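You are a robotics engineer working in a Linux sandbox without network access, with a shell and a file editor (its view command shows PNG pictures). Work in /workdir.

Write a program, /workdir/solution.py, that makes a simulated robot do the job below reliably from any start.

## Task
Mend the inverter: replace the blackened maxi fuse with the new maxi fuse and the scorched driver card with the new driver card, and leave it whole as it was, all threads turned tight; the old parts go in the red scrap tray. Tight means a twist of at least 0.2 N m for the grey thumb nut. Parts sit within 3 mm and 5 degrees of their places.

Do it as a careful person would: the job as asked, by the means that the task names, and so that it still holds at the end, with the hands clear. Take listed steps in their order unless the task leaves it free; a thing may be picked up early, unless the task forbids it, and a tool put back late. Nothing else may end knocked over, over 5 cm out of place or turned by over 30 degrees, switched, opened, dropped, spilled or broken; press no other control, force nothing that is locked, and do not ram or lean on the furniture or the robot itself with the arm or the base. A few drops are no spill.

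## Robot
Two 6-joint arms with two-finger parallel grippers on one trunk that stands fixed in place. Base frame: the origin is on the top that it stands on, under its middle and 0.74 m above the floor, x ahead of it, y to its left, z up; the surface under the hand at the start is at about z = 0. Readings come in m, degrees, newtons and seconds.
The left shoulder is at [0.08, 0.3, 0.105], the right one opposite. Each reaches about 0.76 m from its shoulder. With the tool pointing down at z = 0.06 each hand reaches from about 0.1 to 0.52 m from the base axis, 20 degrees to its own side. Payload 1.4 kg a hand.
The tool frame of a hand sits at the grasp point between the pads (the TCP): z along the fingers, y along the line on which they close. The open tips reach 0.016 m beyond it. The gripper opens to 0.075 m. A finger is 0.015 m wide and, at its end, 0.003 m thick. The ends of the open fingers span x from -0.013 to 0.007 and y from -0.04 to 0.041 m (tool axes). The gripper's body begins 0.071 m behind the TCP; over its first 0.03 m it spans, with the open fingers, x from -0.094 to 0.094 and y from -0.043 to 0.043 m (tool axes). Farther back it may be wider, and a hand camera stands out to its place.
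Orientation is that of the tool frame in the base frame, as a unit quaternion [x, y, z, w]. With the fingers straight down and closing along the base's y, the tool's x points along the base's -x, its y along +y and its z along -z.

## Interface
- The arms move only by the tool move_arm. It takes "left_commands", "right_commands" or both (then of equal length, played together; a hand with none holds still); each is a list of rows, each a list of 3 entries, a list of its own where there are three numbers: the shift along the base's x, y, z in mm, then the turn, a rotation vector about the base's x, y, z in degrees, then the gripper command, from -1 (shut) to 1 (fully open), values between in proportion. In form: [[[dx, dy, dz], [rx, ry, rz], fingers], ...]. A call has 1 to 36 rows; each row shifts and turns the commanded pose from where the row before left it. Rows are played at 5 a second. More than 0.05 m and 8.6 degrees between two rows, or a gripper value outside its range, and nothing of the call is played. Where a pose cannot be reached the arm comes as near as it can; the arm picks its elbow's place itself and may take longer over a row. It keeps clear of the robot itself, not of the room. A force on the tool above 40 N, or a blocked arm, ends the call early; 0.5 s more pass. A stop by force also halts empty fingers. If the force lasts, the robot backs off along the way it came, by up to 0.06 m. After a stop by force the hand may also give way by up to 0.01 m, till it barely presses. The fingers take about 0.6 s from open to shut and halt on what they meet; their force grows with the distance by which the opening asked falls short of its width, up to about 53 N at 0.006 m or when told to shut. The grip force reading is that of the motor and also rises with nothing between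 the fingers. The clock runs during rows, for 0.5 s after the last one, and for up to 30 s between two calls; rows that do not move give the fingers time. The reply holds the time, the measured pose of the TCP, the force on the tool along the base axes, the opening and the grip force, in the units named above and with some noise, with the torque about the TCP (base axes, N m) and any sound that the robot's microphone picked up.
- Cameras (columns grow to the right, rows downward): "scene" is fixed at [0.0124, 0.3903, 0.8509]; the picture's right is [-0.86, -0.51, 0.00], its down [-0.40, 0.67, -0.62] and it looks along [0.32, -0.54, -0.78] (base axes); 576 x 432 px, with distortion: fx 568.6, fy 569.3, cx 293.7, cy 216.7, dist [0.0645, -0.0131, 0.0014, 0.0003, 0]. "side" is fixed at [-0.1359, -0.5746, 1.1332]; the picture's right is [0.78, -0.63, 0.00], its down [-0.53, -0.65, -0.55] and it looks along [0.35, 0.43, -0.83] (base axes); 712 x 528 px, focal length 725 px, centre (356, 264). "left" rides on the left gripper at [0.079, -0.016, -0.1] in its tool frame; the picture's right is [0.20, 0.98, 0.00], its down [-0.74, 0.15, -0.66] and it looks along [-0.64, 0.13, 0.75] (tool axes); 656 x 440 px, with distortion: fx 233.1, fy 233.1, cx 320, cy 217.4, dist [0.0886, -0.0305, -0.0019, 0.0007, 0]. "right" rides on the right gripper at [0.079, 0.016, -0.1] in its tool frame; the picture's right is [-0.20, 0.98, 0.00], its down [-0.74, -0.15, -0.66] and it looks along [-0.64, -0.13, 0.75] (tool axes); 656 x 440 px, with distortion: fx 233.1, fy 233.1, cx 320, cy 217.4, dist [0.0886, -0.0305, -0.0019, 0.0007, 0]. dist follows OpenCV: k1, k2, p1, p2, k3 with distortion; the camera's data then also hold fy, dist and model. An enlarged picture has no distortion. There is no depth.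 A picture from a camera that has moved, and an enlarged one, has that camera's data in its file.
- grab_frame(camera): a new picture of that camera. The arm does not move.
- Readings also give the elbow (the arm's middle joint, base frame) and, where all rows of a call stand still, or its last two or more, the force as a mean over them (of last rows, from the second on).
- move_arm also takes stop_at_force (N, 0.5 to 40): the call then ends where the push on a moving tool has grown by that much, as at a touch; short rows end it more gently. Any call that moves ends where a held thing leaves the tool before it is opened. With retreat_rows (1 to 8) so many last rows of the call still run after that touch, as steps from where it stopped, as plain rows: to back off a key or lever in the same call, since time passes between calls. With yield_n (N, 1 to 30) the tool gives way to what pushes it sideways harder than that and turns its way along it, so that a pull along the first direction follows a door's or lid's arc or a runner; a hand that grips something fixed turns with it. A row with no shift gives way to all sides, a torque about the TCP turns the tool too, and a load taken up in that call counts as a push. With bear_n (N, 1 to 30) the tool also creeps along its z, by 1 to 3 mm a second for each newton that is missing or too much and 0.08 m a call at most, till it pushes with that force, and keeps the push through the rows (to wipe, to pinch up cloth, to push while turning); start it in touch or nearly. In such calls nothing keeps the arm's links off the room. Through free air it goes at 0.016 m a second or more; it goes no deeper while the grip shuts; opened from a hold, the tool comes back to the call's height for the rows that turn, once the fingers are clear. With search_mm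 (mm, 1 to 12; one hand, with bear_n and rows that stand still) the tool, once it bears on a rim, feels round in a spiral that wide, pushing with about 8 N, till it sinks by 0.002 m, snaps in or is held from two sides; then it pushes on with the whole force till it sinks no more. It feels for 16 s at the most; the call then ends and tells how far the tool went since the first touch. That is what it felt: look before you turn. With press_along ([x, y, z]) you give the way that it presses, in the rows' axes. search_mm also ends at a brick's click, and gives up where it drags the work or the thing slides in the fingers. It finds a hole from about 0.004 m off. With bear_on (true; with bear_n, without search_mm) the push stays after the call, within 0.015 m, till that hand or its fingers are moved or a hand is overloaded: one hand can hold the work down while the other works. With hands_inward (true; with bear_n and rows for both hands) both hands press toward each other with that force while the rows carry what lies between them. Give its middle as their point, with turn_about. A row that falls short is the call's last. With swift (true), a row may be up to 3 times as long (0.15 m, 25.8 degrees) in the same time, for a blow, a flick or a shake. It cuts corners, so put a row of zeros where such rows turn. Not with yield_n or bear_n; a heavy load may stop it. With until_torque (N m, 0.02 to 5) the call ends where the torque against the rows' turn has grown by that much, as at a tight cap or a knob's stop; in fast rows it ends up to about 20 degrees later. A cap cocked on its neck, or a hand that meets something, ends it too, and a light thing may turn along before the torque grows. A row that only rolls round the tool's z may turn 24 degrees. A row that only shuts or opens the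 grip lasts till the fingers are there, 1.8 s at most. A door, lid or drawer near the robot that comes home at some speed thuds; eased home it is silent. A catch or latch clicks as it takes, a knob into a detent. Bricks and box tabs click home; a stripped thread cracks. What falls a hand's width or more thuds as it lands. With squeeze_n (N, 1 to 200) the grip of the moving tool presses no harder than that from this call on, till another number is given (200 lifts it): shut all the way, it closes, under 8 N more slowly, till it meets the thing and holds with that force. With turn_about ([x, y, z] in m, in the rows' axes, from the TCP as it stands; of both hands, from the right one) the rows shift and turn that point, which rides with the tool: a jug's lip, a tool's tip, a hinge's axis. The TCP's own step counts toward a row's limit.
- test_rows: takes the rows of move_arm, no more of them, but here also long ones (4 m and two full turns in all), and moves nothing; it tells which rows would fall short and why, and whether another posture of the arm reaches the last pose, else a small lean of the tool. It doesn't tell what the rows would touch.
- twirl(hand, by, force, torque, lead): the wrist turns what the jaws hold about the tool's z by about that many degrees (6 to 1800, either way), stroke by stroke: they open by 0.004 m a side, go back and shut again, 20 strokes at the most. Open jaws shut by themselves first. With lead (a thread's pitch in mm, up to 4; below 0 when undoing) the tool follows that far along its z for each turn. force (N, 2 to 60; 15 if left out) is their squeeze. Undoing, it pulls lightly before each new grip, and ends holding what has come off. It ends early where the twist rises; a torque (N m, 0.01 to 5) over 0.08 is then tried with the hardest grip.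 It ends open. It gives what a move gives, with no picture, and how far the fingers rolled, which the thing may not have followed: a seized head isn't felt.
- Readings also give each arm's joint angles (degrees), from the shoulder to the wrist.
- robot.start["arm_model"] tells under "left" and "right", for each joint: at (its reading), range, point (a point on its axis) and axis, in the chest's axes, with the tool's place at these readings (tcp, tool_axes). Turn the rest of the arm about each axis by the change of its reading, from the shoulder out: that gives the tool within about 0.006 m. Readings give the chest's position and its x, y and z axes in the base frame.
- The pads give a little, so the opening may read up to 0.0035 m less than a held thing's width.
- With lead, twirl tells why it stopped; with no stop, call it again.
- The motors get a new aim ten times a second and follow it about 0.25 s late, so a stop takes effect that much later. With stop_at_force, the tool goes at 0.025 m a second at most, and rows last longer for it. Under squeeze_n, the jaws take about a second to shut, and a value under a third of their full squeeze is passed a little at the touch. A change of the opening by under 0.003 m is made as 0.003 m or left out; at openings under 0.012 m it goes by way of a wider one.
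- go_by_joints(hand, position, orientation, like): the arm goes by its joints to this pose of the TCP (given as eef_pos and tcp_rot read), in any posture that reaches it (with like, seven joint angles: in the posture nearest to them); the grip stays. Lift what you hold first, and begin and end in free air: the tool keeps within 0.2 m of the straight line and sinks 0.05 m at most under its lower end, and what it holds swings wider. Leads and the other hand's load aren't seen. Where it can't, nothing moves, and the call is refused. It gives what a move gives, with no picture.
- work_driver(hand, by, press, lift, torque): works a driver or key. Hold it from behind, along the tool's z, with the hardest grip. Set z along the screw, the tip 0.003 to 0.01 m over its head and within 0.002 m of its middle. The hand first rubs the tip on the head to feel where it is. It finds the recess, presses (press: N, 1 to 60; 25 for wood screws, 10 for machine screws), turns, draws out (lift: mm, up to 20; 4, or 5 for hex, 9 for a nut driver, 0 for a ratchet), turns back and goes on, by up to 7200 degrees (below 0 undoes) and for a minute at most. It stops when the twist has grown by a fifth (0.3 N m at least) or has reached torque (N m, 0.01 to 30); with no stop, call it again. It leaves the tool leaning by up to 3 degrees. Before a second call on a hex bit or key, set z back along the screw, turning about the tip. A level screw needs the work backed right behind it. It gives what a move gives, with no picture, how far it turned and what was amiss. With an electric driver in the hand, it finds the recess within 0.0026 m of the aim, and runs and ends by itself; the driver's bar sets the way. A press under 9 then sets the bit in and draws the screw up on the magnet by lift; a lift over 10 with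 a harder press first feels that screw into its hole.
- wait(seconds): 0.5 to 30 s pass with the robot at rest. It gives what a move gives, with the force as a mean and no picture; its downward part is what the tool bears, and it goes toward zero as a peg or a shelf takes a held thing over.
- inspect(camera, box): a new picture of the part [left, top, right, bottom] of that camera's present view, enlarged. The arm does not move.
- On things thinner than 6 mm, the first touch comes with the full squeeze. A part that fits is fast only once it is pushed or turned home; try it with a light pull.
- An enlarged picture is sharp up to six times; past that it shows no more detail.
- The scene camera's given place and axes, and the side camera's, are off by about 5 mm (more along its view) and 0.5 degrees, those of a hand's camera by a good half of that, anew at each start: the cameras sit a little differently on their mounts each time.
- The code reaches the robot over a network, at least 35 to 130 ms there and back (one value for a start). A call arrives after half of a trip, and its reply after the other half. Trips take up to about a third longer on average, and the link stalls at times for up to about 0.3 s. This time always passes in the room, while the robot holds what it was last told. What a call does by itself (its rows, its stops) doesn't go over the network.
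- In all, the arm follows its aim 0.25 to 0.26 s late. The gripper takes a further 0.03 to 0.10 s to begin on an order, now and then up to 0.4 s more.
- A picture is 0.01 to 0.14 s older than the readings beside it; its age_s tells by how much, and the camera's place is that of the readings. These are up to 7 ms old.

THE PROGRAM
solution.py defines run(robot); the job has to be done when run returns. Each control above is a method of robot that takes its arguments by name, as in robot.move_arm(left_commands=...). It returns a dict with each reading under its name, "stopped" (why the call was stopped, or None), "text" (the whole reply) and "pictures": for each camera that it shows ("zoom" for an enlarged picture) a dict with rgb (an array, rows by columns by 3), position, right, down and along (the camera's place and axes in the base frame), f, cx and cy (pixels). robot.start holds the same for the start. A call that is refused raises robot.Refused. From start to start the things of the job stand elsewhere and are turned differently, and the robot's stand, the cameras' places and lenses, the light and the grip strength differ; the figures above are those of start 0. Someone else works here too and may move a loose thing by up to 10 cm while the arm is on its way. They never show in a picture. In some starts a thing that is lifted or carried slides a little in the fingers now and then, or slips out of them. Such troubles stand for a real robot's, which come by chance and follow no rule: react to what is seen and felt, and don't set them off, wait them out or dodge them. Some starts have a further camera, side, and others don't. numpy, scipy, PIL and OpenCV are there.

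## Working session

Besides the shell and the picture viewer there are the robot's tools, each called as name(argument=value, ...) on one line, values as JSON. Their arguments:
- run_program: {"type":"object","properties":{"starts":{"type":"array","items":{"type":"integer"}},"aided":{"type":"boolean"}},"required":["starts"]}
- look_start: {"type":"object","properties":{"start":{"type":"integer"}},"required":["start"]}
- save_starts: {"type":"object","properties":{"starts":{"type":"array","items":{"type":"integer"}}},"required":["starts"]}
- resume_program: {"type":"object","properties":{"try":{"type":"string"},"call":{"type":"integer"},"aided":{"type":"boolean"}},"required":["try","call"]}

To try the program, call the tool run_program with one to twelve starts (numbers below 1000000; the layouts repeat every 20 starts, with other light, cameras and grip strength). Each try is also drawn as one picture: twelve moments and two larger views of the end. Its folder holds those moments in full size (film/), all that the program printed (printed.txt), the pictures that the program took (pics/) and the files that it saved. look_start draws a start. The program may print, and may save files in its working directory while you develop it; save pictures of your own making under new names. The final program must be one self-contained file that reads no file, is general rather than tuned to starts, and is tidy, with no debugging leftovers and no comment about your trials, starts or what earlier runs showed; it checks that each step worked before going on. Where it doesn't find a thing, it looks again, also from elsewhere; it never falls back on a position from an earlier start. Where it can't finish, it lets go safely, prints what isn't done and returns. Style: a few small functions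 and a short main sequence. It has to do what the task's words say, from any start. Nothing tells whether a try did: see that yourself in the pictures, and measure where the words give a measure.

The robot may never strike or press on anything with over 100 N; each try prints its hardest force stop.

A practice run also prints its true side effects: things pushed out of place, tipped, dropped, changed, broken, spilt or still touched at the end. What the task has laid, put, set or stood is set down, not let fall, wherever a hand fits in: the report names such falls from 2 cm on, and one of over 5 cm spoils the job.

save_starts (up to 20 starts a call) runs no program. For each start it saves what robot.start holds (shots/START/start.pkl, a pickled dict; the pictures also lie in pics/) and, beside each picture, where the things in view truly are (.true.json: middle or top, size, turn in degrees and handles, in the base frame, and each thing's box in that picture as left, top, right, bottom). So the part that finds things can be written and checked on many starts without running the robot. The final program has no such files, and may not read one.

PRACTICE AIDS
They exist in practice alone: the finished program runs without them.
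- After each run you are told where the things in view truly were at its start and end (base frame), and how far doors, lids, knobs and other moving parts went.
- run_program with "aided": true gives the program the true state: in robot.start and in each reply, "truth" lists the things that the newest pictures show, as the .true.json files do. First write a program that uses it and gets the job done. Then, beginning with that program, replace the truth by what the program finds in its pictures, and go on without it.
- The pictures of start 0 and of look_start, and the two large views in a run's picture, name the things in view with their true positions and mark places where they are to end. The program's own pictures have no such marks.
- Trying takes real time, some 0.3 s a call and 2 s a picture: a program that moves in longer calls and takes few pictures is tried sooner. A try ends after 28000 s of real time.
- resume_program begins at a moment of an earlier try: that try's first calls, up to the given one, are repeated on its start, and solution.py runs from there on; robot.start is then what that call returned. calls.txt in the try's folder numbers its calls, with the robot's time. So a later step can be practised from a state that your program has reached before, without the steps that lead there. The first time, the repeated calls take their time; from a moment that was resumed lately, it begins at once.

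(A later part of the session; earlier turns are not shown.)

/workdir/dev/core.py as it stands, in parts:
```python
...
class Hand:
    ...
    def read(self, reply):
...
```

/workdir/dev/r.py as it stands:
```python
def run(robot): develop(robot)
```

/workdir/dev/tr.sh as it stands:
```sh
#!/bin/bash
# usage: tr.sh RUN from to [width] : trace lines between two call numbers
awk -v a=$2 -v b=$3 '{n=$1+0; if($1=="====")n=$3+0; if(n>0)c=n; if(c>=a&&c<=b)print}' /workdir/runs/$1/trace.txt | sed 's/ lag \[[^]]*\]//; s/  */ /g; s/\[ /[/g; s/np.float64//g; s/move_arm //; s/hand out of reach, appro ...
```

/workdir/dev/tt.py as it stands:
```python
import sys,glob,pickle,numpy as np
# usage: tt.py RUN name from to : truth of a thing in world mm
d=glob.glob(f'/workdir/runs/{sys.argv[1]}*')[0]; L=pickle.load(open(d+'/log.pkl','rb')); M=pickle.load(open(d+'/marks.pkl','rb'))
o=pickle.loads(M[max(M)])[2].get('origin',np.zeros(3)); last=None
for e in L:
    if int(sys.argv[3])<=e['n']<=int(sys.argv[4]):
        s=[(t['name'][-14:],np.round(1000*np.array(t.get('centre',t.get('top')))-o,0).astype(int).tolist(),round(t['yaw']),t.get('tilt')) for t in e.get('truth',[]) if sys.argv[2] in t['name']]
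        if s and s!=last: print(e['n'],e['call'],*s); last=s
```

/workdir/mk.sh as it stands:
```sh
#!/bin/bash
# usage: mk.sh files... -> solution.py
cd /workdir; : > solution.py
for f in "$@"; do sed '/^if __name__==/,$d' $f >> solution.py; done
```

```bash
cd /workdir && cat dev/things.py
```

```text
# ---------------------------------------------------------------- the things


class Thing:
    """A loose thing. Its frame is at the middle of its top, and has the inverter's axes where it belongs.

    body lists the blocks that have its colour, trim the other blocks, and marks the wires of what is drawn on it.
    It comes to rest with one of its tilts about y, as a rule the first.
    A knurled thing departs from its blocks by that many mm, and is told by the outline of its colour alone.
    """

    def __init__(self, name, colour, seat, tilts, step, body, trim=(), marks=(), knurl=0.):
        self.name, self.colour, self.seat, self.tilts, self.knurl = name, colour, pose(seat), tilts, knurl
        self.lost = self.upset = False
        self.body, self.trim = [Solid(points) for points in body], [Solid(points) for points in trim]
        wires = [solid.wires(step) for solid in self.body + self.trim] + [np.c_[mark, 0 * mark] for mark in marks]
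        self.wires = np.vstack(wires)
        self.coloured = np.arange(len(self.wires)) < sum(map(len, wires[:len(body)]))
        self.size, self.middle = np.ptp(self.wires[:, :3], axis=0), Z * np.vstack(body)[:, 2].min() / 2
        self.frame = self.seat

    @property
    def place(self):
        return apply(self.frame, self.middle)

    @property
    def seated(self):
        return self.over_seat and slant(self.frame) < 15 and self.frame[2, 3] < self.seat[2, 3] + 12

    @property
    def over_seat(self):
        return norm((self.place - self.seat[:3, 3])[:2]) < 8

    @property
    def height(self):
        """How high its middle lies over the ground, as a rule."""
        return -self.lowest(self.laid(0 * Z, 0, self.tilts[0]))

    def left_at(self, frame):
        """Take note that it has been let go at a pose."""
        self.frame = frame

    def seen_at(self, frame, eye, spread):
        """Take note that a picture shows it at a pose, which was expected within some spread of the one it has."""
        self.frame = frame

    def lowest(self, frame):
        return apply(frame, self.wires[:, :3])[:, 2].min()

    def distance(self, points):
        return np.min([solid.distance(apply(inv(self.frame), points)) for solid in self.body + self.trim], 0)

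    def silhouette(self, picture, view, solids=None):
        shape = np.zeros(picture.rgb.shape[:2], np.float32)
        for solid in self.body if solids is None else solids:
            cv2.fillConvexPoly(shape, cv2.convexHull(np.int32(16 * picture.pixels(apply(view, solid.points)))), 1, shift=4)
        return shape

    def visible(self, eye, screens):
        """Which wires show as edges from a point."""
        points, one, other = self.wires[:, :3], self.wires[:, 6:9], self.wires[:, 9:]
        facing = np.c_[((eye - points) * one).sum(1), ((eye - points) * other).sum(1)] >= 0
        shown = np.where((one * other).sum(1) < .75, facing.any(1), facing[:, 0] != facing[:, 1])
        for solid in (*self.body, *self.trim, *screens):
            shown[shown] = ~solid.hides(points[shown], eye)
        return shown

    def match(self, picture, frame, spread, starts, screens=()):
        """Fit the wires to a picture from several starting poses; returns the best pose and how well it agrees."""
        view, smooth = inv(picture.frame) @ frame, np.log(blur(picture.rgb, 1) + 30)
        colour = blur(self.colour(picture).astype(np.float32), 1)
        in_the_open = 1 - cv2.dilate(self.silhouette(picture, view, screens), np.ones((15, 15)))
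        noise = max(1, self.knurl * picture.focal[0] / view[2, 3])

        def edges(view, reach):
            shown = self.visible(inv(view)[:3, 3], screens)
            pixels, normals, seen = outline(picture, view, self.wires[shown])
            offsets = np.arange(-reach, reach + .1, .5)
            across = pixels[:, None] + normals[:, None] * offsets[:, None]
            if reach > 10 or self.knurl:
                inner = sample(self.silhouette(picture, view), pixels[:, None] + normals[:, None] * [[-2], [2]])
                side = (inner[:, 1] - inner[:, 0]).round() * self.coloured[shown]
                profile, seen = np.gradient(sample(colour, across), axis=1) * side[:, None], seen & (side != 0)
            else:
                profile = 2 * np.minimum(norm(np.gradient(sample(smooth, across), axis=1), axis=2), 1)
            (offset, strong), edges.total = peaks(profile, offsets, .06), seen.sum()
            good = seen & strong
            return self.wires[shown][good, :3], (pixels + normals * offset[:, None])[good], normals[good]

        def attempt(start, reaches):
            change, _, count = fit(picture, view, np.diag(np.square(spread)), edges, np.maximum(reaches, round(3 * noise)), noise,
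                                   untwist(inv(frame) @ start))
            shape = self.silhouette(picture, view @ twist(change))
            around = cv2.dilate(shape, np.ones((31, 31))) - cv2.dilate(shape, None)
            stray = (colour * in_the_open * around).sum() / (shape.sum() + 1)
            fill = ((colour * in_the_open * shape).sum() + 30) / ((in_the_open * shape).sum() + 30)
            agreement = count / max(edges.total, 20) * (fill if self.knurl else min(1, 4 * fill))
            return agreement - .003 * ((change / spread) ** 2).sum(), stray, frame @ twist(change)

        score, stray, found = max((attempt(start, reaches) for start in starts for reaches in ((24, 12, 6, 4, 3), (8, 6, 4, 3))),
                                  key=lambda entry: entry[0] - 2 * entry[1])
        return found, score - min(2 * stray, .25)

    def track(self, picture, frame, spread, fingers=(), tries=10):
        """The pose at which the thing is seen near an expected one, and how well the picture agrees."""
        screens, starts = [Solid(apply(inv(frame), points)) for points in fingers], [frame]
        hidden = self.silhouette(picture, inv(picture.frame) @ frame, screens)
        colour = np.pad(((self.colour(picture) - np.float32(.3)) * (1 - hidden))[::2, ::2], 100)
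        for change in np.random.default_rng(0).uniform(-1.5, 1.5, (tries, 6)) * spread:
            away = apply(frame, self.middle) - picture.frame[:3, 3]
            deeper = away * (frame[:3, :3] @ change[:3] @ away) / (away @ away)
            start = shifted(frame @ twist(change * [0, 0, 0, 1, 1, 1]), deeper)
            view = inv(picture.frame) @ start
            shape = blur(self.silhouette(picture, view), 3)[::2, ::2]
            shift = 2 * np.array(cv2.minMaxLoc(cv2.matchTemplate(colour, shape, cv2.TM_CCORR))[3]) - 200
            starts.append(shifted(start, picture.frame[:3, :2] @ (shift * apply(view, self.middle)[2] / picture.focal)))
        return self.match(picture, frame, np.array(spread), starts, screens)

    def laid(self, place, yaw, tilt):
        return pose(place, turn(Z * yaw) @ turn(Y * tilt)) @ pose(-self.middle)

    def resting(self, picture, pixel, tilt):
        """Where the thing's middle is if it shows at a pixel and rests, with a tilt, on the cover or else on the ground."""
        height = -self.lowest(self.laid(0 * Z, 0, tilt))
        place = picture.on_level(pixel, COVER.frame[2, 3] - 24 + height)[0]
        if self is not COVER and COVER.distance(place - height * Z) < 1:
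            return place
        return picture.on_level(pixel, ground(picture.on_level(pixel, height + 4)[0]) + height)[0]

    def grounded(self, picture, frame, tilt):
        """A pose moved along the line of sight till the thing rests on something."""
        middle = apply(frame, self.middle)
        return shifted(frame, self.resting(picture, picture.project(middle), tilt) - middle)

    def lying(self, picture, near, screens=()):
        """The pose at which the thing rests under the patch of its colour near a place, and how well that agrees."""
        covered = self.silhouette(picture, inv(picture.frame), [Solid(points) for points in screens])
        _, labels, stats, centres = cv2.connectedComponentsWithStats(np.uint8(self.colour(picture) * (covered == 0)))
        if len(stats) < 2:
            return self.frame, 0
        area = self.silhouette(picture, inv(picture.frame) @ self.laid(near, 0, self.tilts[0])).sum() + 1
        off = norm(centres[1:] - picture.project(near), axis=1) / area ** .5
        best = 1 + (abs(np.log(stats[1:, 4] / area)) + off / 2).argmin()
        patch, found = labels == best, []
        for tilt in self.tilts:
            middle = self.resting(picture, centres[best], tilt)
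            for first in (0, 180) if tilt else (-90,):
                frame = min((self.laid(middle, yaw, tilt) for yaw in range(first, first + 180, 6)),
                            key=lambda frame: abs(self.silhouette(picture, inv(picture.frame) @ frame) - patch).sum())
                spread = [6, 8, 8, 8, 4, 4] if tilt else [15, 15, 6, 3, 3, 6]
                found.append((*self.track(picture, frame, spread, screens, 3 if tilt else 8), tilt))
        frame, score, tilt = max(found, key=lambda entry: entry[1])
        return self.grounded(picture, frame, tilt) if norm(self.size) < 100 else frame, score


class Nut(Thing):
    """A thumb nut. Once upset, its brass hub tells whether it lies on its head, and its plain top whether it leans."""

    LEAN = 46

    def __init__(self, stud):
        super().__init__('nut', self.metal, (*stud, 97), [0], 1, [prism(12.6, 0, -10)], [prism(7.3, -9, -17)], knurl=.6)

    def metal(self, picture):
        red, green, blue = blur(picture.rgb, 1).transpose(2, 0, 1) + 1
        mask = (red > .82 * blue) & (red < 1.1 * blue + 7) & (red > .85 * green)
        if self.upset:
            mask |= tinted(picture, (25, 60), .1) & (cv2.dilate(brass(picture), np.ones((9, 9))) > 0)
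        return solid_parts(picture, mask, .018)

    def left_at(self, frame):
        place = apply(frame, self.middle)
        self.lost = self.upset = slant(frame) > 14
        self.frame = frame if self.upset else self.laid(np.r_[place[:2], ground(place) + self.height], 0, 0)

    def seen_at(self, frame, eye, spread):
        """Its outline tells its direction well, its distance poorly and its lean not at all."""
        place, axes = apply(frame, self.middle), self.frame[:3, :3] * spread[:3]
        doubt, blurred = axes @ axes.T, 4 * (place - eye) / norm(place - eye)
        gain = doubt @ np.linalg.inv(doubt + np.outer(blurred, blurred) + np.eye(3) / 4)
        self.frame = shifted(self.frame, gain @ (place - self.place))

    def lying(self, picture, near, screens=()):
        frame, score = super().lying(picture, near, screens)
        if not self.upset or score < .2:
            return frame, score
        shape = self.silhouette(picture, inv(picture.frame) @ frame)
        on_head = (brass(picture) * shape).sum() > .13 * shape.sum()
        shades = np.log(blur(picture.rgb.sum(2), 1.5) + 30)
        top, found = np.vstack([circle(0 * Z, radius)[:, :3] for radius in (3, 5.5, 9, 10.5)]), []
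        for yaw, tilt in [(0, 180)] if on_head else [(0, 0)] + [(yaw, self.LEAN) for yaw in range(0, 360, 15)]:
            start = self.grounded(picture, self.laid(apply(frame, self.middle), yaw, tilt), tilt)
            lie, score = self.track(picture, start, [3, 3, 3, 2, 2, 1], screens, 0)
            uneven = 0 if on_head else sample(shades, picture.project(apply(lie, top))[None]).std()
            found.append((score - 3 * min(uneven, .15) - .04 * (tilt == self.LEAN), self.grounded(picture, lie, tilt), score))
        return max(found, key=lambda entry: entry[0])[1:]


def ground(place):
    """Height of the board or the table under something that lies at a place."""
    return float(np.interp(max(abs(place[0] - 50) - 165, abs(place[1]) - 385), [0, 20], [8, 0]))


def hue(low, high, least):
    return lambda picture: tinted(picture, (low, high), least)


def card_green(picture):
    """Both of the card's greens, or only that of its head where the inverter's own circuit board fills the view."""
    mask = tinted(picture, (95, 165), .33)
    return mask if mask.mean() < .2 else tinted(picture, (95, 134), .33)


def solid_parts(picture, mask, size):
    """A mask without its specks and threads; size is their greatest width as an angle."""
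    width = 2 * int(picture.focal[0] * size / 2) + 1
    return cv2.morphologyEx(mask.astype(np.uint8), cv2.MORPH_OPEN, cv2.getStructuringElement(cv2.MORPH_ELLIPSE, (width, width)))


def brass(picture):
    return solid_parts(picture, tinted(picture, (32, 47), .35), .018)


def burnt(picture):
    red, green, blue = blur(picture.rgb, 1).transpose(2, 0, 1) + 1
    mask = (red > 1.15 * blue) & (green > .95 * blue) & (red > .9 * green) & (red < 1.8 * green) & (red + green < 230)
    return solid_parts(picture, mask, .009)


def prism(radius, top, bottom):
    return np.vstack([circle((0, 0, z), radius, 20)[:, :3] for z in (top, bottom)])


def maxi_fuse(name, colour):
    return Thing(name, colour, (-23.5, 30, 54), [-90], 1, [block(4.48, 14.6, 0, -2), block(4.17, 14.24, -1, -21.45)],
                 [block(.4, 4.13, -21, -33.85) + y * Y for y in (-8.34, 8.34)],
                 [rectangle(-1.45, 1.45, y - 1.27, y + 1.27, .6, .6) for y in (-11.12, 11.12)])


def driver_card(name, colour):
    return Thing(name, colour, (-21.5, -24, 61), [-80, 80], 1, [block(6, 25, 0, -9, 1.8, .9), block(.85, 25, -8, -32)],
                 [block(.8, half, -31, -39.8) + y * Y for y, half in ((-13, 5), (7, 11))])


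def socket(seat, x, y, slots):
    return Thing('socket', lambda picture: ~tinted(picture, (95, 185), .3), seat, [0], 1, [block(x, y, 0, 17 - seat[2])], [],
                 [rectangle(-half_x, half_x, middle - half_y, middle + half_y, 0, 1) for middle, half_x, half_y in slots])


STUDS = [(x, y) for y in (86, -86) for x in (-51, 51)]
PINS = [(0, -62), (0, 62)]
FUSE, OLD_FUSE = maxi_fuse('new fuse', hue(10, 40, .25)), maxi_fuse('old fuse', burnt)
CARD, OLD_CARD = driver_card('new card', card_green), driver_card('old card', burnt)
COVER = Thing('cover', hue(205, 240, .58), (0, 0, 104), [0], 3, [block(60, 95, -24, -74, 3)], [block(8, 43, 0, -10)],
              [circle((*stud, -24), 3.5, 12) for stud in STUDS])
GUARD = Thing('guard', hue(20, 85, .11), (0, 0, 75), [0], 2, [block(44, 70, -9, -12, 6), block(7, 21, 0, -10, 3)], [],
              [circle((*pin, -9), 2.8, 12) for pin in PINS])
NUTS = [Nut(stud) for stud in STUDS]
TRAY = Thing('tray', hue(-15, 12, .5), (0, 0, -99), [0], 3, [block(65, 45, 0, -25, 12)])
SOCKETS = {FUSE: socket((-23.5, 30, 32.7), 8.15, 18.5, [(y, .75, 4.4) for y in (-8.3, 8.3)]),
           CARD: socket((-21.5, -24, 29), 4.5, 24, [(-13, 1.1, 5.35), (7, 1.1, 11.3)])}
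THINGS = [FUSE, CARD, OLD_FUSE, OLD_CARD, COVER, GUARD, TRAY, *NUTS]
```

```bash
cd /workdir && cp solution.py /tmp/tidy_038.py && ./mk.sh dev/core.py dev/things.py dev/job.py dev/dbg.py dev/r.py && python3 -c "import ast;ast.parse(open('solution.py').read())"
```

```text
(no output)
```

run_program(starts=[102,103,116,120,121,124,125,128,134,139,122,123], aided=true)

```text
start 102: the program ran to its end; ended at 1886 s after 1265 calls; force stops 0; side effects: none; picture: runs/038_start102/film.png
truly, at the start (base frame, m): inverter guard middle [0.325, 0.1, 0.069], turned -90.0 degrees; inverter cover middle [0.325, 0.1, 0.067], turned -90.0 degrees; new maxi fuse middle [0.232, -0.064, 0.013], turned -56.0 degrees; new driver card middle [0.258, -0.218, 0.012], turned 12.0 degrees; grey thumb nut middle [0.274, 0.186, 0.088], turned -90.0 degrees; grey thumb nut middle [0.376, 0.186, 0.088], turned -90.0 degrees; grey thumb nut middle [0.273, 0.014, 0.088], turned -90.0 degrees; grey thumb nut middle [0.376, 0.014, 0.088], turned -90.0 degrees; inv scrap top [0.381, -0.074, 0.012], turned -88.0 degrees; inverter chassis middle [0.325, 0.106, 0.048], turned -90.0 degrees; repair kit board middle [0.375, 0.1, 0.011], turned -90.0 degrees; red scrap tray middle [0.381, -0.074, 0.021], turned -88.0 degrees; inverter leaflet middle [0.643, 0.1, 0.133], turned -90.0 degrees
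truly, at the end (base frame, m): inverter guard middle [0.326, 0.1, 0.069], turned -90.0 degrees; inverter cover middle [0.325, 0.1, 0.067], turned -90.0 degrees; new maxi fuse middle [0.301, 0.129, 0.038], turned -90.0 degrees; new driver card middle [0.303, 0.076, 0.041], turned -90.0 degrees; grey thumb nut middle [0.274, 0.186, 0.088], turned -16.0 degrees; grey thumb nut middle [0.377, 0.186, 0.088], turned -49.0 degrees; grey thumb nut middle [0.274, 0.013, 0.088], turned -58.0 degrees; grey thumb nut middle [0.377, 0.013, 0.088], turned 126.0 degrees; blackened maxi fuse middle [0.383, -0.04, 0.017], turned -34.0 degrees; scorched driver card middle [0.381, -0.095, 0.016], turned -129.0 degrees; inv scrap top [0.381, -0.074, 0.012], turned -88.0 degrees; inverter chassis middle [0.325, 0.106, 0.048], turned -90.0 degrees; red scrap tray middle [0.381, -0.074, 0.021], turned -88.0 degrees; repair kit board middle [0.375, 0.1, 0.011], turned -90.0 degrees
done 1265 1886.2 cpu 56

start 103: the program ran to its end; ended at 1956 s after 1271 calls; force stops 0; side effects: none; picture: runs/038_start103/film.png
truly, at the start (base frame, m): inverter guard middle [0.325, 0.25, 0.069], turned -90.0 degrees; inverter cover middle [0.325, 0.25, 0.067], turned -90.0 degrees; new maxi fuse middle [0.14, 0.119, 0.005], turned -22.0 degrees; new driver card middle [0.116, -0.05, 0.004], turned 82.0 degrees; grey thumb nut middle [0.273, 0.336, 0.088], turned -90.0 degrees; grey thumb nut middle [0.376, 0.337, 0.088], turned -90.0 degrees; grey thumb nut middle [0.273, 0.164, 0.088], turned -90.0 degrees; grey thumb nut middle [0.376, 0.164, 0.088], turned -90.0 degrees; inv scrap top [0.367, 0.074, 0.012], turned -5.0 degrees; repair kit board middle [0.375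, 0.25, 0.011], turned -90.0 degrees; inverter chassis middle [0.325, 0.257, 0.048], turned -90.0 degrees; red scrap tray middle [0.367, 0.074, 0.021], turned -5.0 degrees; inverter leaflet middle [0.643, 0.25, 0.133], turned -90.0 degrees
truly, at the end (base frame, m): inverter guard middle [0.326, 0.25, 0.069], turned -90.0 degrees; inverter cover middle [0.326, 0.249, 0.067], turned -90.0 degrees; new maxi fuse middle [0.302, 0.279, 0.038], turned -90.0 degrees; new driver card middle [0.304, 0.226, 0.041], turned -90.0 degrees; grey thumb nut middle [0.274, 0.336, 0.088], turned -39.0 degrees; grey thumb nut middle [0.377, 0.336, 0.088], turned -62.0 degrees; grey thumb nut middle [0.274, 0.163, 0.088], turned -101.0 degrees; grey thumb nut middle [0.377, 0.163, 0.088], turned -51.0 degrees; blackened maxi fuse middle [0.358, 0.082, 0.017], turned -37.0 degrees; scorched driver card middle [0.401, 0.063, 0.016], turned -149.0 degrees; inv scrap top [0.367, 0.074, 0.012], turned -5.0 degrees; inverter chassis middle [0.326, 0.256, 0.048], turned -90.0 degrees; repair kit board middle [0.375, 0.25, 0.011], turned -90.0 degrees; red scrap tray middle [0.367, 0.074, 0.021], turned -5.0 degrees
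done 1271 1956.1 cpu 62

start 116: the program ran to its end; ended at 1884 s after 1240 calls; force stops 0; side effects: none; picture: runs/038_start116/film.png
truly, at the start (base frame, m): inverter guard middle [0.325, 0.05, 0.069], turned -90.0 degrees; inverter cover middle [0.325, 0.05, 0.067], turned -90.0 degrees; new maxi fuse middle [0.233, -0.125, 0.013], turned -112.0 degrees; new driver card middle [0.261, -0.286, 0.012], turned -164.0 degrees; grey thumb nut middle [0.274, 0.136, 0.088], turned -90.0 degrees; grey thumb nut middle [0.376, 0.136, 0.088], turned -90.0 degrees; grey thumb nut middle [0.273, -0.036, 0.088], turned -90.0 degrees; grey thumb nut middle [0.376, -0.036, 0.088], turned -90.0 degrees; inv scrap top [0.413, -0.146, 0.012], turned 146.0 degrees; red scrap tray middle [0.413, -0.146, 0.021], turned 146.0 degrees; inverter chassis middle [0.325, 0.056, 0.048], turned -90.0 degrees; repair kit board middle [0.375, 0.05, 0.011], turned -90.0 degrees; inverter leaflet middle [0.643, 0.05, 0.133], turned -90.0 degrees
truly, at the end (base frame, m): inverter guard middle [0.325, 0.05, 0.069], turned -90.0 degrees; inverter cover middle [0.325, 0.049, 0.067], turned -90.0 degrees; new maxi fuse middle [0.301, 0.08, 0.038], turned -90.0 degrees; new driver card middle [0.303, 0.026, 0.041], turned -90.0 degrees; grey thumb nut middle [0.274, 0.136, 0.088], turned -45.0 degrees; grey thumb nut middle [0.377, 0.136, 0.088], turned -36.0 degrees; grey thumb nut middle [0.273, -0.037, 0.088], turned -40.0 degrees; grey thumb nut middle [0.376, -0.037, 0.088], turned -121.0 degrees; blackened maxi fuse middle [0.404, -0.127, 0.017], turned -76.0 degrees; scorched driver card middle [0.435, -0.171, 0.016], turned -176.0 degrees; inv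 scrap top [0.413, -0.146, 0.012], turned 146.0 degrees; inverter chassis middle [0.325, 0.056, 0.048], turned -90.0 degrees; red scrap tray middle [0.413, -0.146, 0.021], turned 146.0 degrees; repair kit board middle [0.375, 0.05, 0.011], turned -90.0 degrees
done 1240 1884.3 cpu 58

start 120: the program ran to its end; ended at 1872 s after 1251 calls; force stops 0; side effects: none; picture: runs/038_start120/film.png
truly, at the start (base frame, m): inverter guard middle [0.325, 0.0, 0.069], turned -90.0 degrees; inverter cover middle [0.325, 0.0, 0.067], turned -90.0 degrees; new maxi fuse middle [0.237, -0.144, 0.013], turned -103.0 degrees; new driver card middle [0.181, -0.296, 0.007], turned 58.0 degrees; grey thumb nut middle [0.274, 0.086, 0.088], turned -90.0 degrees; grey thumb nut middle [0.376, 0.086, 0.088], turned -90.0 degrees; grey thumb nut middle [0.273, -0.086, 0.088], turned -90.0 degrees; grey thumb nut middle [0.376, -0.086, 0.088], turned -90.0 degrees; inv scrap top [0.395, -0.187, 0.012], turned 138.0 degrees; red scrap tray middle [0.395, -0.187, 0.021], turned 138.0 degrees; inverter chassis middle [0.325, 0.006, 0.048], turned -90.0 degrees; repair kit board middle [0.375, 0.0, 0.011], turned -90.0 degrees; inverter leaflet middle [0.646, -0.037, 0.133], turned -91.0 degrees
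truly, at the end (base frame, m): inverter guard middle [0.325, -0.001, 0.069], turned -91.0 degrees; inverter cover middle [0.325, -0.001, 0.067], turned -90.0 degrees; new maxi fuse middle [0.301, 0.03, 0.038], turned -90.0 degrees; new driver card middle [0.303, -0.024, 0.041], turned -90.0 degrees; grey thumb nut middle [0.274, 0.086, 0.088], turned -51.0 degrees; grey thumb nut middle [0.377, 0.086, 0.088], turned -99.0 degrees; grey thumb nut middle [0.273, -0.087, 0.088], turned -52.0 degrees; grey thumb nut middle [0.376, -0.087, 0.088], turned -74.0 degrees; blackened maxi fuse middle [0.412, -0.23, 0.017], turned -6.0 degrees; scorched driver card middle [0.379, -0.177, 0.016], turned -179.0 degrees; inv scrap top [0.395, -0.187, 0.012], turned 138.0 degrees; inverter chassis middle [0.325, 0.006, 0.048], turned -90.0 degrees; red scrap tray middle [0.395, -0.187, 0.021], turned 138.0 degrees; repair kit board middle [0.375, 0.0, 0.011], turned -90.0 degrees
done 1251 1871.9 cpu 56

start 121: the program ran to its end; ended at 1982 s after 1274 calls; force stops 0; side effects: none; picture: runs/038_start121/film.png
truly, at the start (base frame, m): inverter guard middle [0.325, -0.05, 0.069], turned -90.0 degrees; inverter cover middle [0.325, -0.05, 0.067], turned -90.0 degrees; new maxi fuse middle [0.29, -0.186, 0.013], turned 96.0 degrees; new driver card middle [0.261, -0.348, 0.012], turned -106.0 degrees; grey thumb nut middle [0.274, 0.036, 0.088], turned -90.0 degrees; grey thumb nut middle [0.376, 0.036, 0.088], turned -90.0 degrees; grey thumb nut middle [0.273, -0.136, 0.088], turned -90.0 degrees; grey thumb nut middle [0.376, -0.136, 0.088], turned -90.0 degrees; inv scrap top [0.409, -0.252, 0.012], turned 118.0 degrees; red scrap tray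 middle [0.409, -0.252, 0.021], turned 118.0 degrees; repair kit board middle [0.375, -0.05, 0.011], turned -90.0 degrees; inverter chassis middle [0.325, -0.044, 0.048], turned -90.0 degrees; inverter leaflet middle [0.643, -0.05, 0.133], turned -90.0 degrees
truly, at the end (base frame, m): inverter guard middle [0.326, -0.05, 0.069], turned -90.0 degrees; inverter cover middle [0.326, -0.051, 0.067], turned -90.0 degrees; new maxi fuse middle [0.301, -0.02, 0.037], turned -90.0 degrees; new driver card middle [0.303, -0.074, 0.041], turned -90.0 degrees; grey thumb nut middle [0.274, 0.036, 0.088], turned -41.0 degrees; grey thumb nut middle [0.377, 0.036, 0.088], turned -61.0 degrees; grey thumb nut middle [0.274, -0.137, 0.088], turned -51.0 degrees; grey thumb nut middle [0.377, -0.137, 0.088], turned -75.0 degrees; blackened maxi fuse middle [0.427, -0.291, 0.017], turned -171.0 degrees; scorched driver card middle [0.397, -0.233, 0.016], turned 175.0 degrees; inv scrap top [0.409, -0.252, 0.012], turned 118.0 degrees; inverter chassis middle [0.325, -0.044, 0.048], turned -90.0 degrees; red scrap tray middle [0.409, -0.252, 0.021], turned 118.0 degrees; repair kit board middle [0.375, -0.05, 0.011], turned -90.0 degrees
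done 1274 1982.4 cpu 60

start 124: the program ran to its end; ended at 1817 s after 1193 calls; force stops 0; side effects: none; picture: runs/038_start124/film.png
truly, at the start (base frame, m): inverter guard middle [0.325, 0.1, 0.069], turned -90.0 degrees; inverter cover middle [0.325, 0.1, 0.067], turned -90.0 degrees; new maxi fuse middle [0.151, -0.108, 0.005], turned -124.0 degrees; new driver card middle [0.128, -0.208, 0.004], turned 93.0 degrees; grey thumb nut middle [0.274, 0.186, 0.088], turned -90.0 degrees; grey thumb nut middle [0.376, 0.186, 0.088], turned -90.0 degrees; grey thumb nut middle [0.273, 0.014, 0.088], turned -90.0 degrees; grey thumb nut middle [0.376, 0.014, 0.088], turned -90.0 degrees; inv scrap top [0.349, -0.088, 0.012], turned -126.0 degrees; inverter chassis middle [0.325, 0.106, 0.048], turned -90.0 degrees; repair kit board middle [0.375, 0.1, 0.011], turned -90.0 degrees; red scrap tray middle [0.349, -0.088, 0.021], turned -126.0 degrees; inverter leaflet middle [0.643, 0.1, 0.133], turned -90.0 degrees
truly, at the end (base frame, m): inverter guard middle [0.325, 0.099, 0.069], turned -90.0 degrees; inverter cover middle [0.325, 0.1, 0.067], turned -90.0 degrees; new maxi fuse middle [0.301, 0.13, 0.038], turned -90.0 degrees; new driver card middle [0.303, 0.076, 0.041], turned -90.0 degrees; grey thumb nut middle [0.273, 0.186, 0.088], turned -47.0 degrees; grey thumb nut middle [0.376, 0.186, 0.088], turned -69.0 degrees; grey thumb nut middle [0.273, 0.013, 0.088], turned -68.0 degrees; grey thumb nut middle [0.376, 0.013, 0.088], turned -70.0 degrees; blackened maxi fuse middle [0.372, -0.064, 0.017], turned -45.0 degrees; scorched driver card middle [0.338, -0.121, 0.016], turned -166.0 degrees; inv scrap top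 [0.349, -0.088, 0.012], turned -126.0 degrees; red scrap tray middle [0.349, -0.088, 0.021], turned -126.0 degrees; inverter chassis middle [0.325, 0.106, 0.048], turned -90.0 degrees; repair kit board middle [0.375, 0.1, 0.011], turned -90.0 degrees
done 1193 1817.2 cpu 55

start 125: the program ran to its end; ended at 2087 s after 1363 calls; force stops 0; side effects: none; picture: runs/038_start125/film.png
truly, at the start (base frame, m): inverter guard middle [0.325, 0.05, 0.069], turned -90.0 degrees; inverter cover middle [0.325, 0.05, 0.067], turned -90.0 degrees; new maxi fuse middle [0.123, -0.098, 0.005], turned 88.0 degrees; new driver card middle [0.234, -0.247, 0.012], turned 167.0 degrees; grey thumb nut middle [0.274, 0.136, 0.088], turned -90.0 degrees; grey thumb nut middle [0.376, 0.136, 0.088], turned -90.0 degrees; grey thumb nut middle [0.273, -0.036, 0.088], turned -90.0 degrees; grey thumb nut middle [0.376, -0.036, 0.088], turned -90.0 degrees; inv scrap top [0.357, -0.165, 0.012], turned -90.0 degrees; red scrap tray middle [0.357, -0.165, 0.021], turned -90.0 degrees; inverter chassis middle [0.325, 0.056, 0.048], turned -90.0 degrees; repair kit board middle [0.375, 0.05, 0.011], turned -90.0 degrees; inverter leaflet middle [0.643, 0.05, 0.133], turned -90.0 degrees
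truly, at the end (base frame, m): inverter guard middle [0.326, 0.051, 0.069], turned -90.0 degrees; inverter cover middle [0.326, 0.05, 0.067], turned -90.0 degrees; new maxi fuse middle [0.302, 0.08, 0.038], turned -90.0 degrees; new driver card middle [0.303, 0.026, 0.041], turned -90.0 degrees; grey thumb nut middle [0.274, 0.137, 0.088], turned -45.0 degrees; grey thumb nut middle [0.377, 0.137, 0.088], turned -151.0 degrees; grey thumb nut middle [0.274, -0.036, 0.088], turned -40.0 degrees; grey thumb nut middle [0.377, -0.036, 0.088], turned -48.0 degrees; blackened maxi fuse middle [0.357, -0.15, 0.017], turned -37.0 degrees; scorched driver card middle [0.358, -0.199, 0.016], turned -175.0 degrees; inv scrap top [0.357, -0.165, 0.012], turned -90.0 degrees; red scrap tray middle [0.357, -0.165, 0.021], turned -90.0 degrees; inverter chassis middle [0.325, 0.057, 0.048], turned -90.0 degrees; repair kit board middle [0.375, 0.05, 0.011], turned -90.0 degrees
done 1363 2086.8 cpu 59

start 128: the program ran to its end; ended at 1954 s after 1253 calls; force stops 0; side effects: none; picture: runs/038_start128/film.png
truly, at the start (base frame, m): inverter guard middle [0.275, 0.1, 0.069], turned -90.0 degrees; inverter cover middle [0.275, 0.1, 0.067], turned -90.0 degrees; new maxi fuse middle [0.153, -0.056, 0.01], turned 14.0 degrees; new driver card middle [0.018, -0.137, 0.004], turned -44.0 degrees; grey thumb nut middle [0.224, 0.186, 0.088], turned -90.0 degrees; grey thumb nut middle [0.326, 0.186, 0.088], turned -90.0 degrees; grey thumb nut middle [0.223, 0.014, 0.088], turned -90.0 degrees; grey thumb nut middle [0.326, 0.014, 0.088], turned -90.0 degrees; inv scrap top [0.295, -0.104, 0.012], turned 142.0 degrees; repair kit board middle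 [0.325, 0.1, 0.011], turned -90.0 degrees; inverter chassis middle [0.275, 0.106, 0.048], turned -90.0 degrees; red scrap tray middle [0.295, -0.104, 0.021], turned 142.0 degrees; inverter leaflet middle [0.593, 0.1, 0.133], turned -90.0 degrees
truly, at the end (base frame, m): inverter guard middle [0.276, 0.099, 0.069], turned -90.0 degrees; inverter cover middle [0.276, 0.099, 0.067], turned -90.0 degrees; new maxi fuse middle [0.251, 0.129, 0.038], turned -90.0 degrees; new driver card middle [0.253, 0.076, 0.041], turned -90.0 degrees; grey thumb nut middle [0.224, 0.186, 0.088], turned -20.0 degrees; grey thumb nut middle [0.327, 0.186, 0.088], turned -31.0 degrees; grey thumb nut middle [0.224, 0.013, 0.088], turned -66.0 degrees; grey thumb nut middle [0.327, 0.013, 0.088], turned -93.0 degrees; blackened maxi fuse middle [0.272, -0.089, 0.017], turned -68.0 degrees; scorched driver card middle [0.319, -0.127, 0.016], turned -163.0 degrees; inv scrap top [0.295, -0.104, 0.012], turned 142.0 degrees; red scrap tray middle [0.295, -0.104, 0.021], turned 142.0 degrees; inverter chassis middle [0.275, 0.106, 0.048], turned -90.0 degrees; repair kit board middle [0.325, 0.1, 0.011], turned -90.0 degrees; inverter leaflet middle [0.593, 0.1, 0.133], turned -90.0 degrees
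11 645 Trouble: the right arm was stopped on its way.
done 1253 1953.8 cpu 62

start 134: the program ran to its end; ended at 1929 s after 1316 calls; force stops 0; side effects: none; picture: runs/038_start134/film.png
truly, at the start (base frame, m): inverter guard middle [0.275, 0.1, 0.069], turned -90.0 degrees; inverter cover middle [0.275, 0.1, 0.067], turned -90.0 degrees; new maxi fuse middle [0.168, -0.057, 0.013], turned -101.0 degrees; new driver card middle [0.263, -0.146, 0.012], turned -111.0 degrees; grey thumb nut middle [0.224, 0.186, 0.088], turned -90.0 degrees; grey thumb nut middle [0.326, 0.186, 0.088], turned -90.0 degrees; grey thumb nut middle [0.223, 0.014, 0.088], turned -90.0 degrees; grey thumb nut middle [0.326, 0.014, 0.088], turned -90.0 degrees; inv scrap top [0.355, -0.102, 0.012], turned -177.0 degrees; red scrap tray middle [0.355, -0.102, 0.021], turned -177.0 degrees; repair kit board middle [0.325, 0.1, 0.011], turned -90.0 degrees; inverter chassis middle [0.275, 0.106, 0.048], turned -90.0 degrees; inverter leaflet middle [0.593, 0.1, 0.133], turned -90.0 degrees
truly, at the end (base frame, m): inverter guard middle [0.276, 0.099, 0.069], turned -90.0 degrees; inverter cover middle [0.275, 0.1, 0.067], turned -90.0 degrees; new maxi fuse middle [0.251, 0.13, 0.037], turned -90.0 degrees; new driver card middle [0.253, 0.076, 0.041], turned -90.0 degrees; grey thumb nut middle [0.224, 0.186, 0.088], turned -22.0 degrees; grey thumb nut middle [0.327, 0.186, 0.088], turned -33.0 degrees; grey thumb nut middle [0.224, 0.013, 0.088], turned -66.0 degrees; grey thumb nut middle [0.327, 0.013, 0.088], turned -63.0 degrees; blackened maxi fuse middle [0.319, -0.105, 0.017], turned -61.0 degrees; scorched driver card middle [0.372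, -0.097, 0.016], turned -130.0 degrees; inv scrap top [0.355, -0.102, 0.012], turned -177.0 degrees; red scrap tray middle [0.355, -0.102, 0.021], turned -177.0 degrees; inverter chassis middle [0.275, 0.106, 0.048], turned -90.0 degrees; repair kit board middle [0.325, 0.1, 0.011], turned -90.0 degrees; inverter leaflet middle [0.593, 0.1, 0.133], turned -90.0 degrees
9 628 Trouble: the new fuse does not go in.
done 1316 1928.6 cpu 58

start 139: the program ran to its end; ended at 1925 s after 1272 calls; force stops 0; side effects: none; picture: runs/038_start139/film.png
truly, at the start (base frame, m): inverter guard middle [0.275, 0.0, 0.069], turned -90.0 degrees; inverter cover middle [0.275, 0.0, 0.067], turned -90.0 degrees; new maxi fuse middle [0.064, -0.123, 0.005], turned 30.0 degrees; new driver card middle [0.16, -0.229, 0.012], turned -122.0 degrees; grey thumb nut middle [0.224, 0.086, 0.088], turned -90.0 degrees; grey thumb nut middle [0.326, 0.086, 0.088], turned -90.0 degrees; grey thumb nut middle [0.223, -0.086, 0.088], turned -90.0 degrees; grey thumb nut middle [0.326, -0.086, 0.088], turned -90.0 degrees; inv scrap top [0.338, -0.172, 0.012], turned -178.0 degrees; red scrap tray middle [0.338, -0.172, 0.021], turned -178.0 degrees; repair kit board middle [0.325, 0.0, 0.011], turned -90.0 degrees; inverter chassis middle [0.275, 0.006, 0.048], turned -90.0 degrees; inverter leaflet middle [0.593, 0.0, 0.133], turned -90.0 degrees
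truly, at the end (base frame, m): inverter guard middle [0.275, 0.0, 0.069], turned -90.0 degrees; inverter cover middle [0.275, 0.0, 0.067], turned -90.0 degrees; new maxi fuse middle [0.251, 0.029, 0.038], turned -90.0 degrees; new driver card middle [0.253, -0.025, 0.041], turned -90.0 degrees; grey thumb nut middle [0.224, 0.086, 0.088], turned -60.0 degrees; grey thumb nut middle [0.326, 0.086, 0.088], turned -69.0 degrees; grey thumb nut middle [0.224, -0.087, 0.088], turned -80.0 degrees; grey thumb nut middle [0.327, -0.087, 0.088], turned -40.0 degrees; scorched driver card middle [0.364, -0.183, 0.016], turned -174.0 degrees; inv scrap top [0.338, -0.172, 0.012], turned -178.0 degrees; inverter chassis middle [0.275, 0.006, 0.048], turned -90.0 degrees; red scrap tray middle [0.338, -0.172, 0.021], turned -178.0 degrees; repair kit board middle [0.325, 0.0, 0.011], turned -90.0 degrees; inverter leaflet middle [0.593, 0.0, 0.133], turned -90.0 degrees
11 654 Trouble: the fingers have missed the new card.
11 700 Trouble: the right arm was stopped on its way.
done 1272 1925.0 cpu 72

start 122: the program ran to its end; ended at 1884 s after 1246 calls; force stops 0; side effects: none; picture: runs/038_start122/film.png
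truly, at the start (base frame, m): inverter guard middle [0.325, 0.1, 0.069], turned -90.0 degrees; inverter cover middle [0.325, 0.1, 0.067], turned -90.0 degrees; new maxi fuse middle [0.232, -0.064, 0.013], turned -56.0 degrees; new driver card middle [0.258, -0.218, 0.012], turned 12.0 degrees; grey thumb nut middle [0.274, 0.186, 0.088], turned -90.0 degrees; grey thumb nut middle [0.376, 0.186, 0.088], turned -90.0 degrees; grey thumb nut middle [0.273, 0.014, 0.088], turned -90.0 degrees; grey thumb nut middle [0.376, 0.014, 0.088], turned -90.0 degrees; inv scrap top [0.381, -0.074, 0.012], turned -88.0 degrees; inverter chassis middle [0.325, 0.106, 0.048], turned -90.0 degrees; repair kit board middle [0.375, 0.1, 0.011], turned -90.0 degrees; red scrap tray middle [0.381, -0.074, 0.021], turned -88.0 degrees; inverter leaflet middle [0.643, 0.1, 0.133], turned -90.0 degrees
truly, at the end (base frame, m): inverter guard middle [0.326, 0.099, 0.069], turned -90.0 degrees; inverter cover middle [0.325, 0.1, 0.067], turned -90.0 degrees; new maxi fuse middle [0.301, 0.13, 0.038], turned -90.0 degrees; new driver card middle [0.303, 0.076, 0.041], turned -90.0 degrees; grey thumb nut middle [0.273, 0.186, 0.088], turned -46.0 degrees; grey thumb nut middle [0.376, 0.186, 0.088], turned -50.0 degrees; grey thumb nut middle [0.274, 0.013, 0.088], turned -59.0 degrees; grey thumb nut middle [0.377, 0.013, 0.088], turned -108.0 degrees; blackened maxi fuse middle [0.367, -0.058, 0.017], turned -64.0 degrees; scorched driver card middle [0.379, -0.097, 0.016], turned -140.0 degrees; inv scrap top [0.381, -0.074, 0.012], turned -88.0 degrees; inverter chassis middle [0.325, 0.106, 0.048], turned -90.0 degrees; red scrap tray middle [0.381, -0.074, 0.021], turned -88.0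 degrees; repair kit board middle [0.375, 0.1, 0.011], turned -90.0 degrees
done 1246 1883.6 cpu 58

start 123: the program ran to its end; ended at 2030 s after 1367 calls; force stops 0; side effects: none; picture: runs/038_start123/film.png
truly, at the start (base frame, m): inverter guard middle [0.325, 0.25, 0.069], turned -90.0 degrees; inverter cover middle [0.325, 0.25, 0.067], turned -90.0 degrees; new maxi fuse middle [0.14, 0.119, 0.005], turned -22.0 degrees; new driver card middle [0.116, -0.05, 0.004], turned 82.0 degrees; grey thumb nut middle [0.273, 0.336, 0.088], turned -90.0 degrees; grey thumb nut middle [0.376, 0.337, 0.088], turned -90.0 degrees; grey thumb nut middle [0.273, 0.164, 0.088], turned -90.0 degrees; grey thumb nut middle [0.376, 0.164, 0.088], turned -90.0 degrees; inv scrap top [0.367, 0.074, 0.012], turned -5.0 degrees; repair kit board middle [0.375, 0.25, 0.011], turned -90.0 degrees; inverter chassis middle [0.325, 0.257, 0.048], turned -90.0 degrees; red scrap tray middle [0.367, 0.074, 0.021], turned -5.0 degrees; inverter leaflet middle [0.643, 0.25, 0.133], turned -90.0 degrees
truly, at the end (base frame, m): inverter guard middle [0.325, 0.25, 0.069], turned -90.0 degrees; inverter cover middle [0.326, 0.25, 0.067], turned -90.0 degrees; new maxi fuse middle [0.302, 0.28, 0.038], turned -90.0 degrees; new driver card middle [0.304, 0.226, 0.041], turned -90.0 degrees; grey thumb nut middle [0.274, 0.336, 0.088], turned -39.0 degrees; grey thumb nut middle [0.377, 0.336, 0.088], turned -62.0 degrees; grey thumb nut middle [0.274, 0.163, 0.088], turned -136.0 degrees; grey thumb nut middle [0.377, 0.163, 0.088], turned -52.0 degrees; blackened maxi fuse middle [0.333, 0.07, 0.017], turned -41.0 degrees; scorched driver card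 middle [0.39, 0.073, 0.016], turned -111.0 degrees; inv scrap top [0.367, 0.074, 0.012], turned -5.0 degrees; inverter chassis middle [0.326, 0.256, 0.048], turned -90.0 degrees; repair kit board middle [0.375, 0.25, 0.011], turned -90.0 degrees; red scrap tray middle [0.367, 0.074, 0.021], turned -5.0 degrees
done 1367 2029.7 cpu 60
```

```bash
cd /workdir && export PYTHONPATH=$PYTHONPATH:/workdir/dev && python3 dev/tt.py 038_start139 blackened 1 1300 2>&1 | tail -5 | cut -c1-200; echo; dev/tr.sh runs/038_start128 625 660 200 | head -60
```

```text
480 move_arm ('ened maxi fuse', [34, -169, 49], -40, 30)
481 move_arm ('ened maxi fuse', [33, -169, 27], -40, 30)
482 move_arm ('ened maxi fuse', [31, -171, 18], -38, 71)
483 move_arm ('ened maxi fuse', [25, -178, 17], -35, 90)
632 move_arm ('ened maxi fuse', [25, -179, 17], -35, 90)
awk: fatal: cannot open file `/workdir/runs/runs/038_start128/trace.txt' for reading: No such file or directory
```

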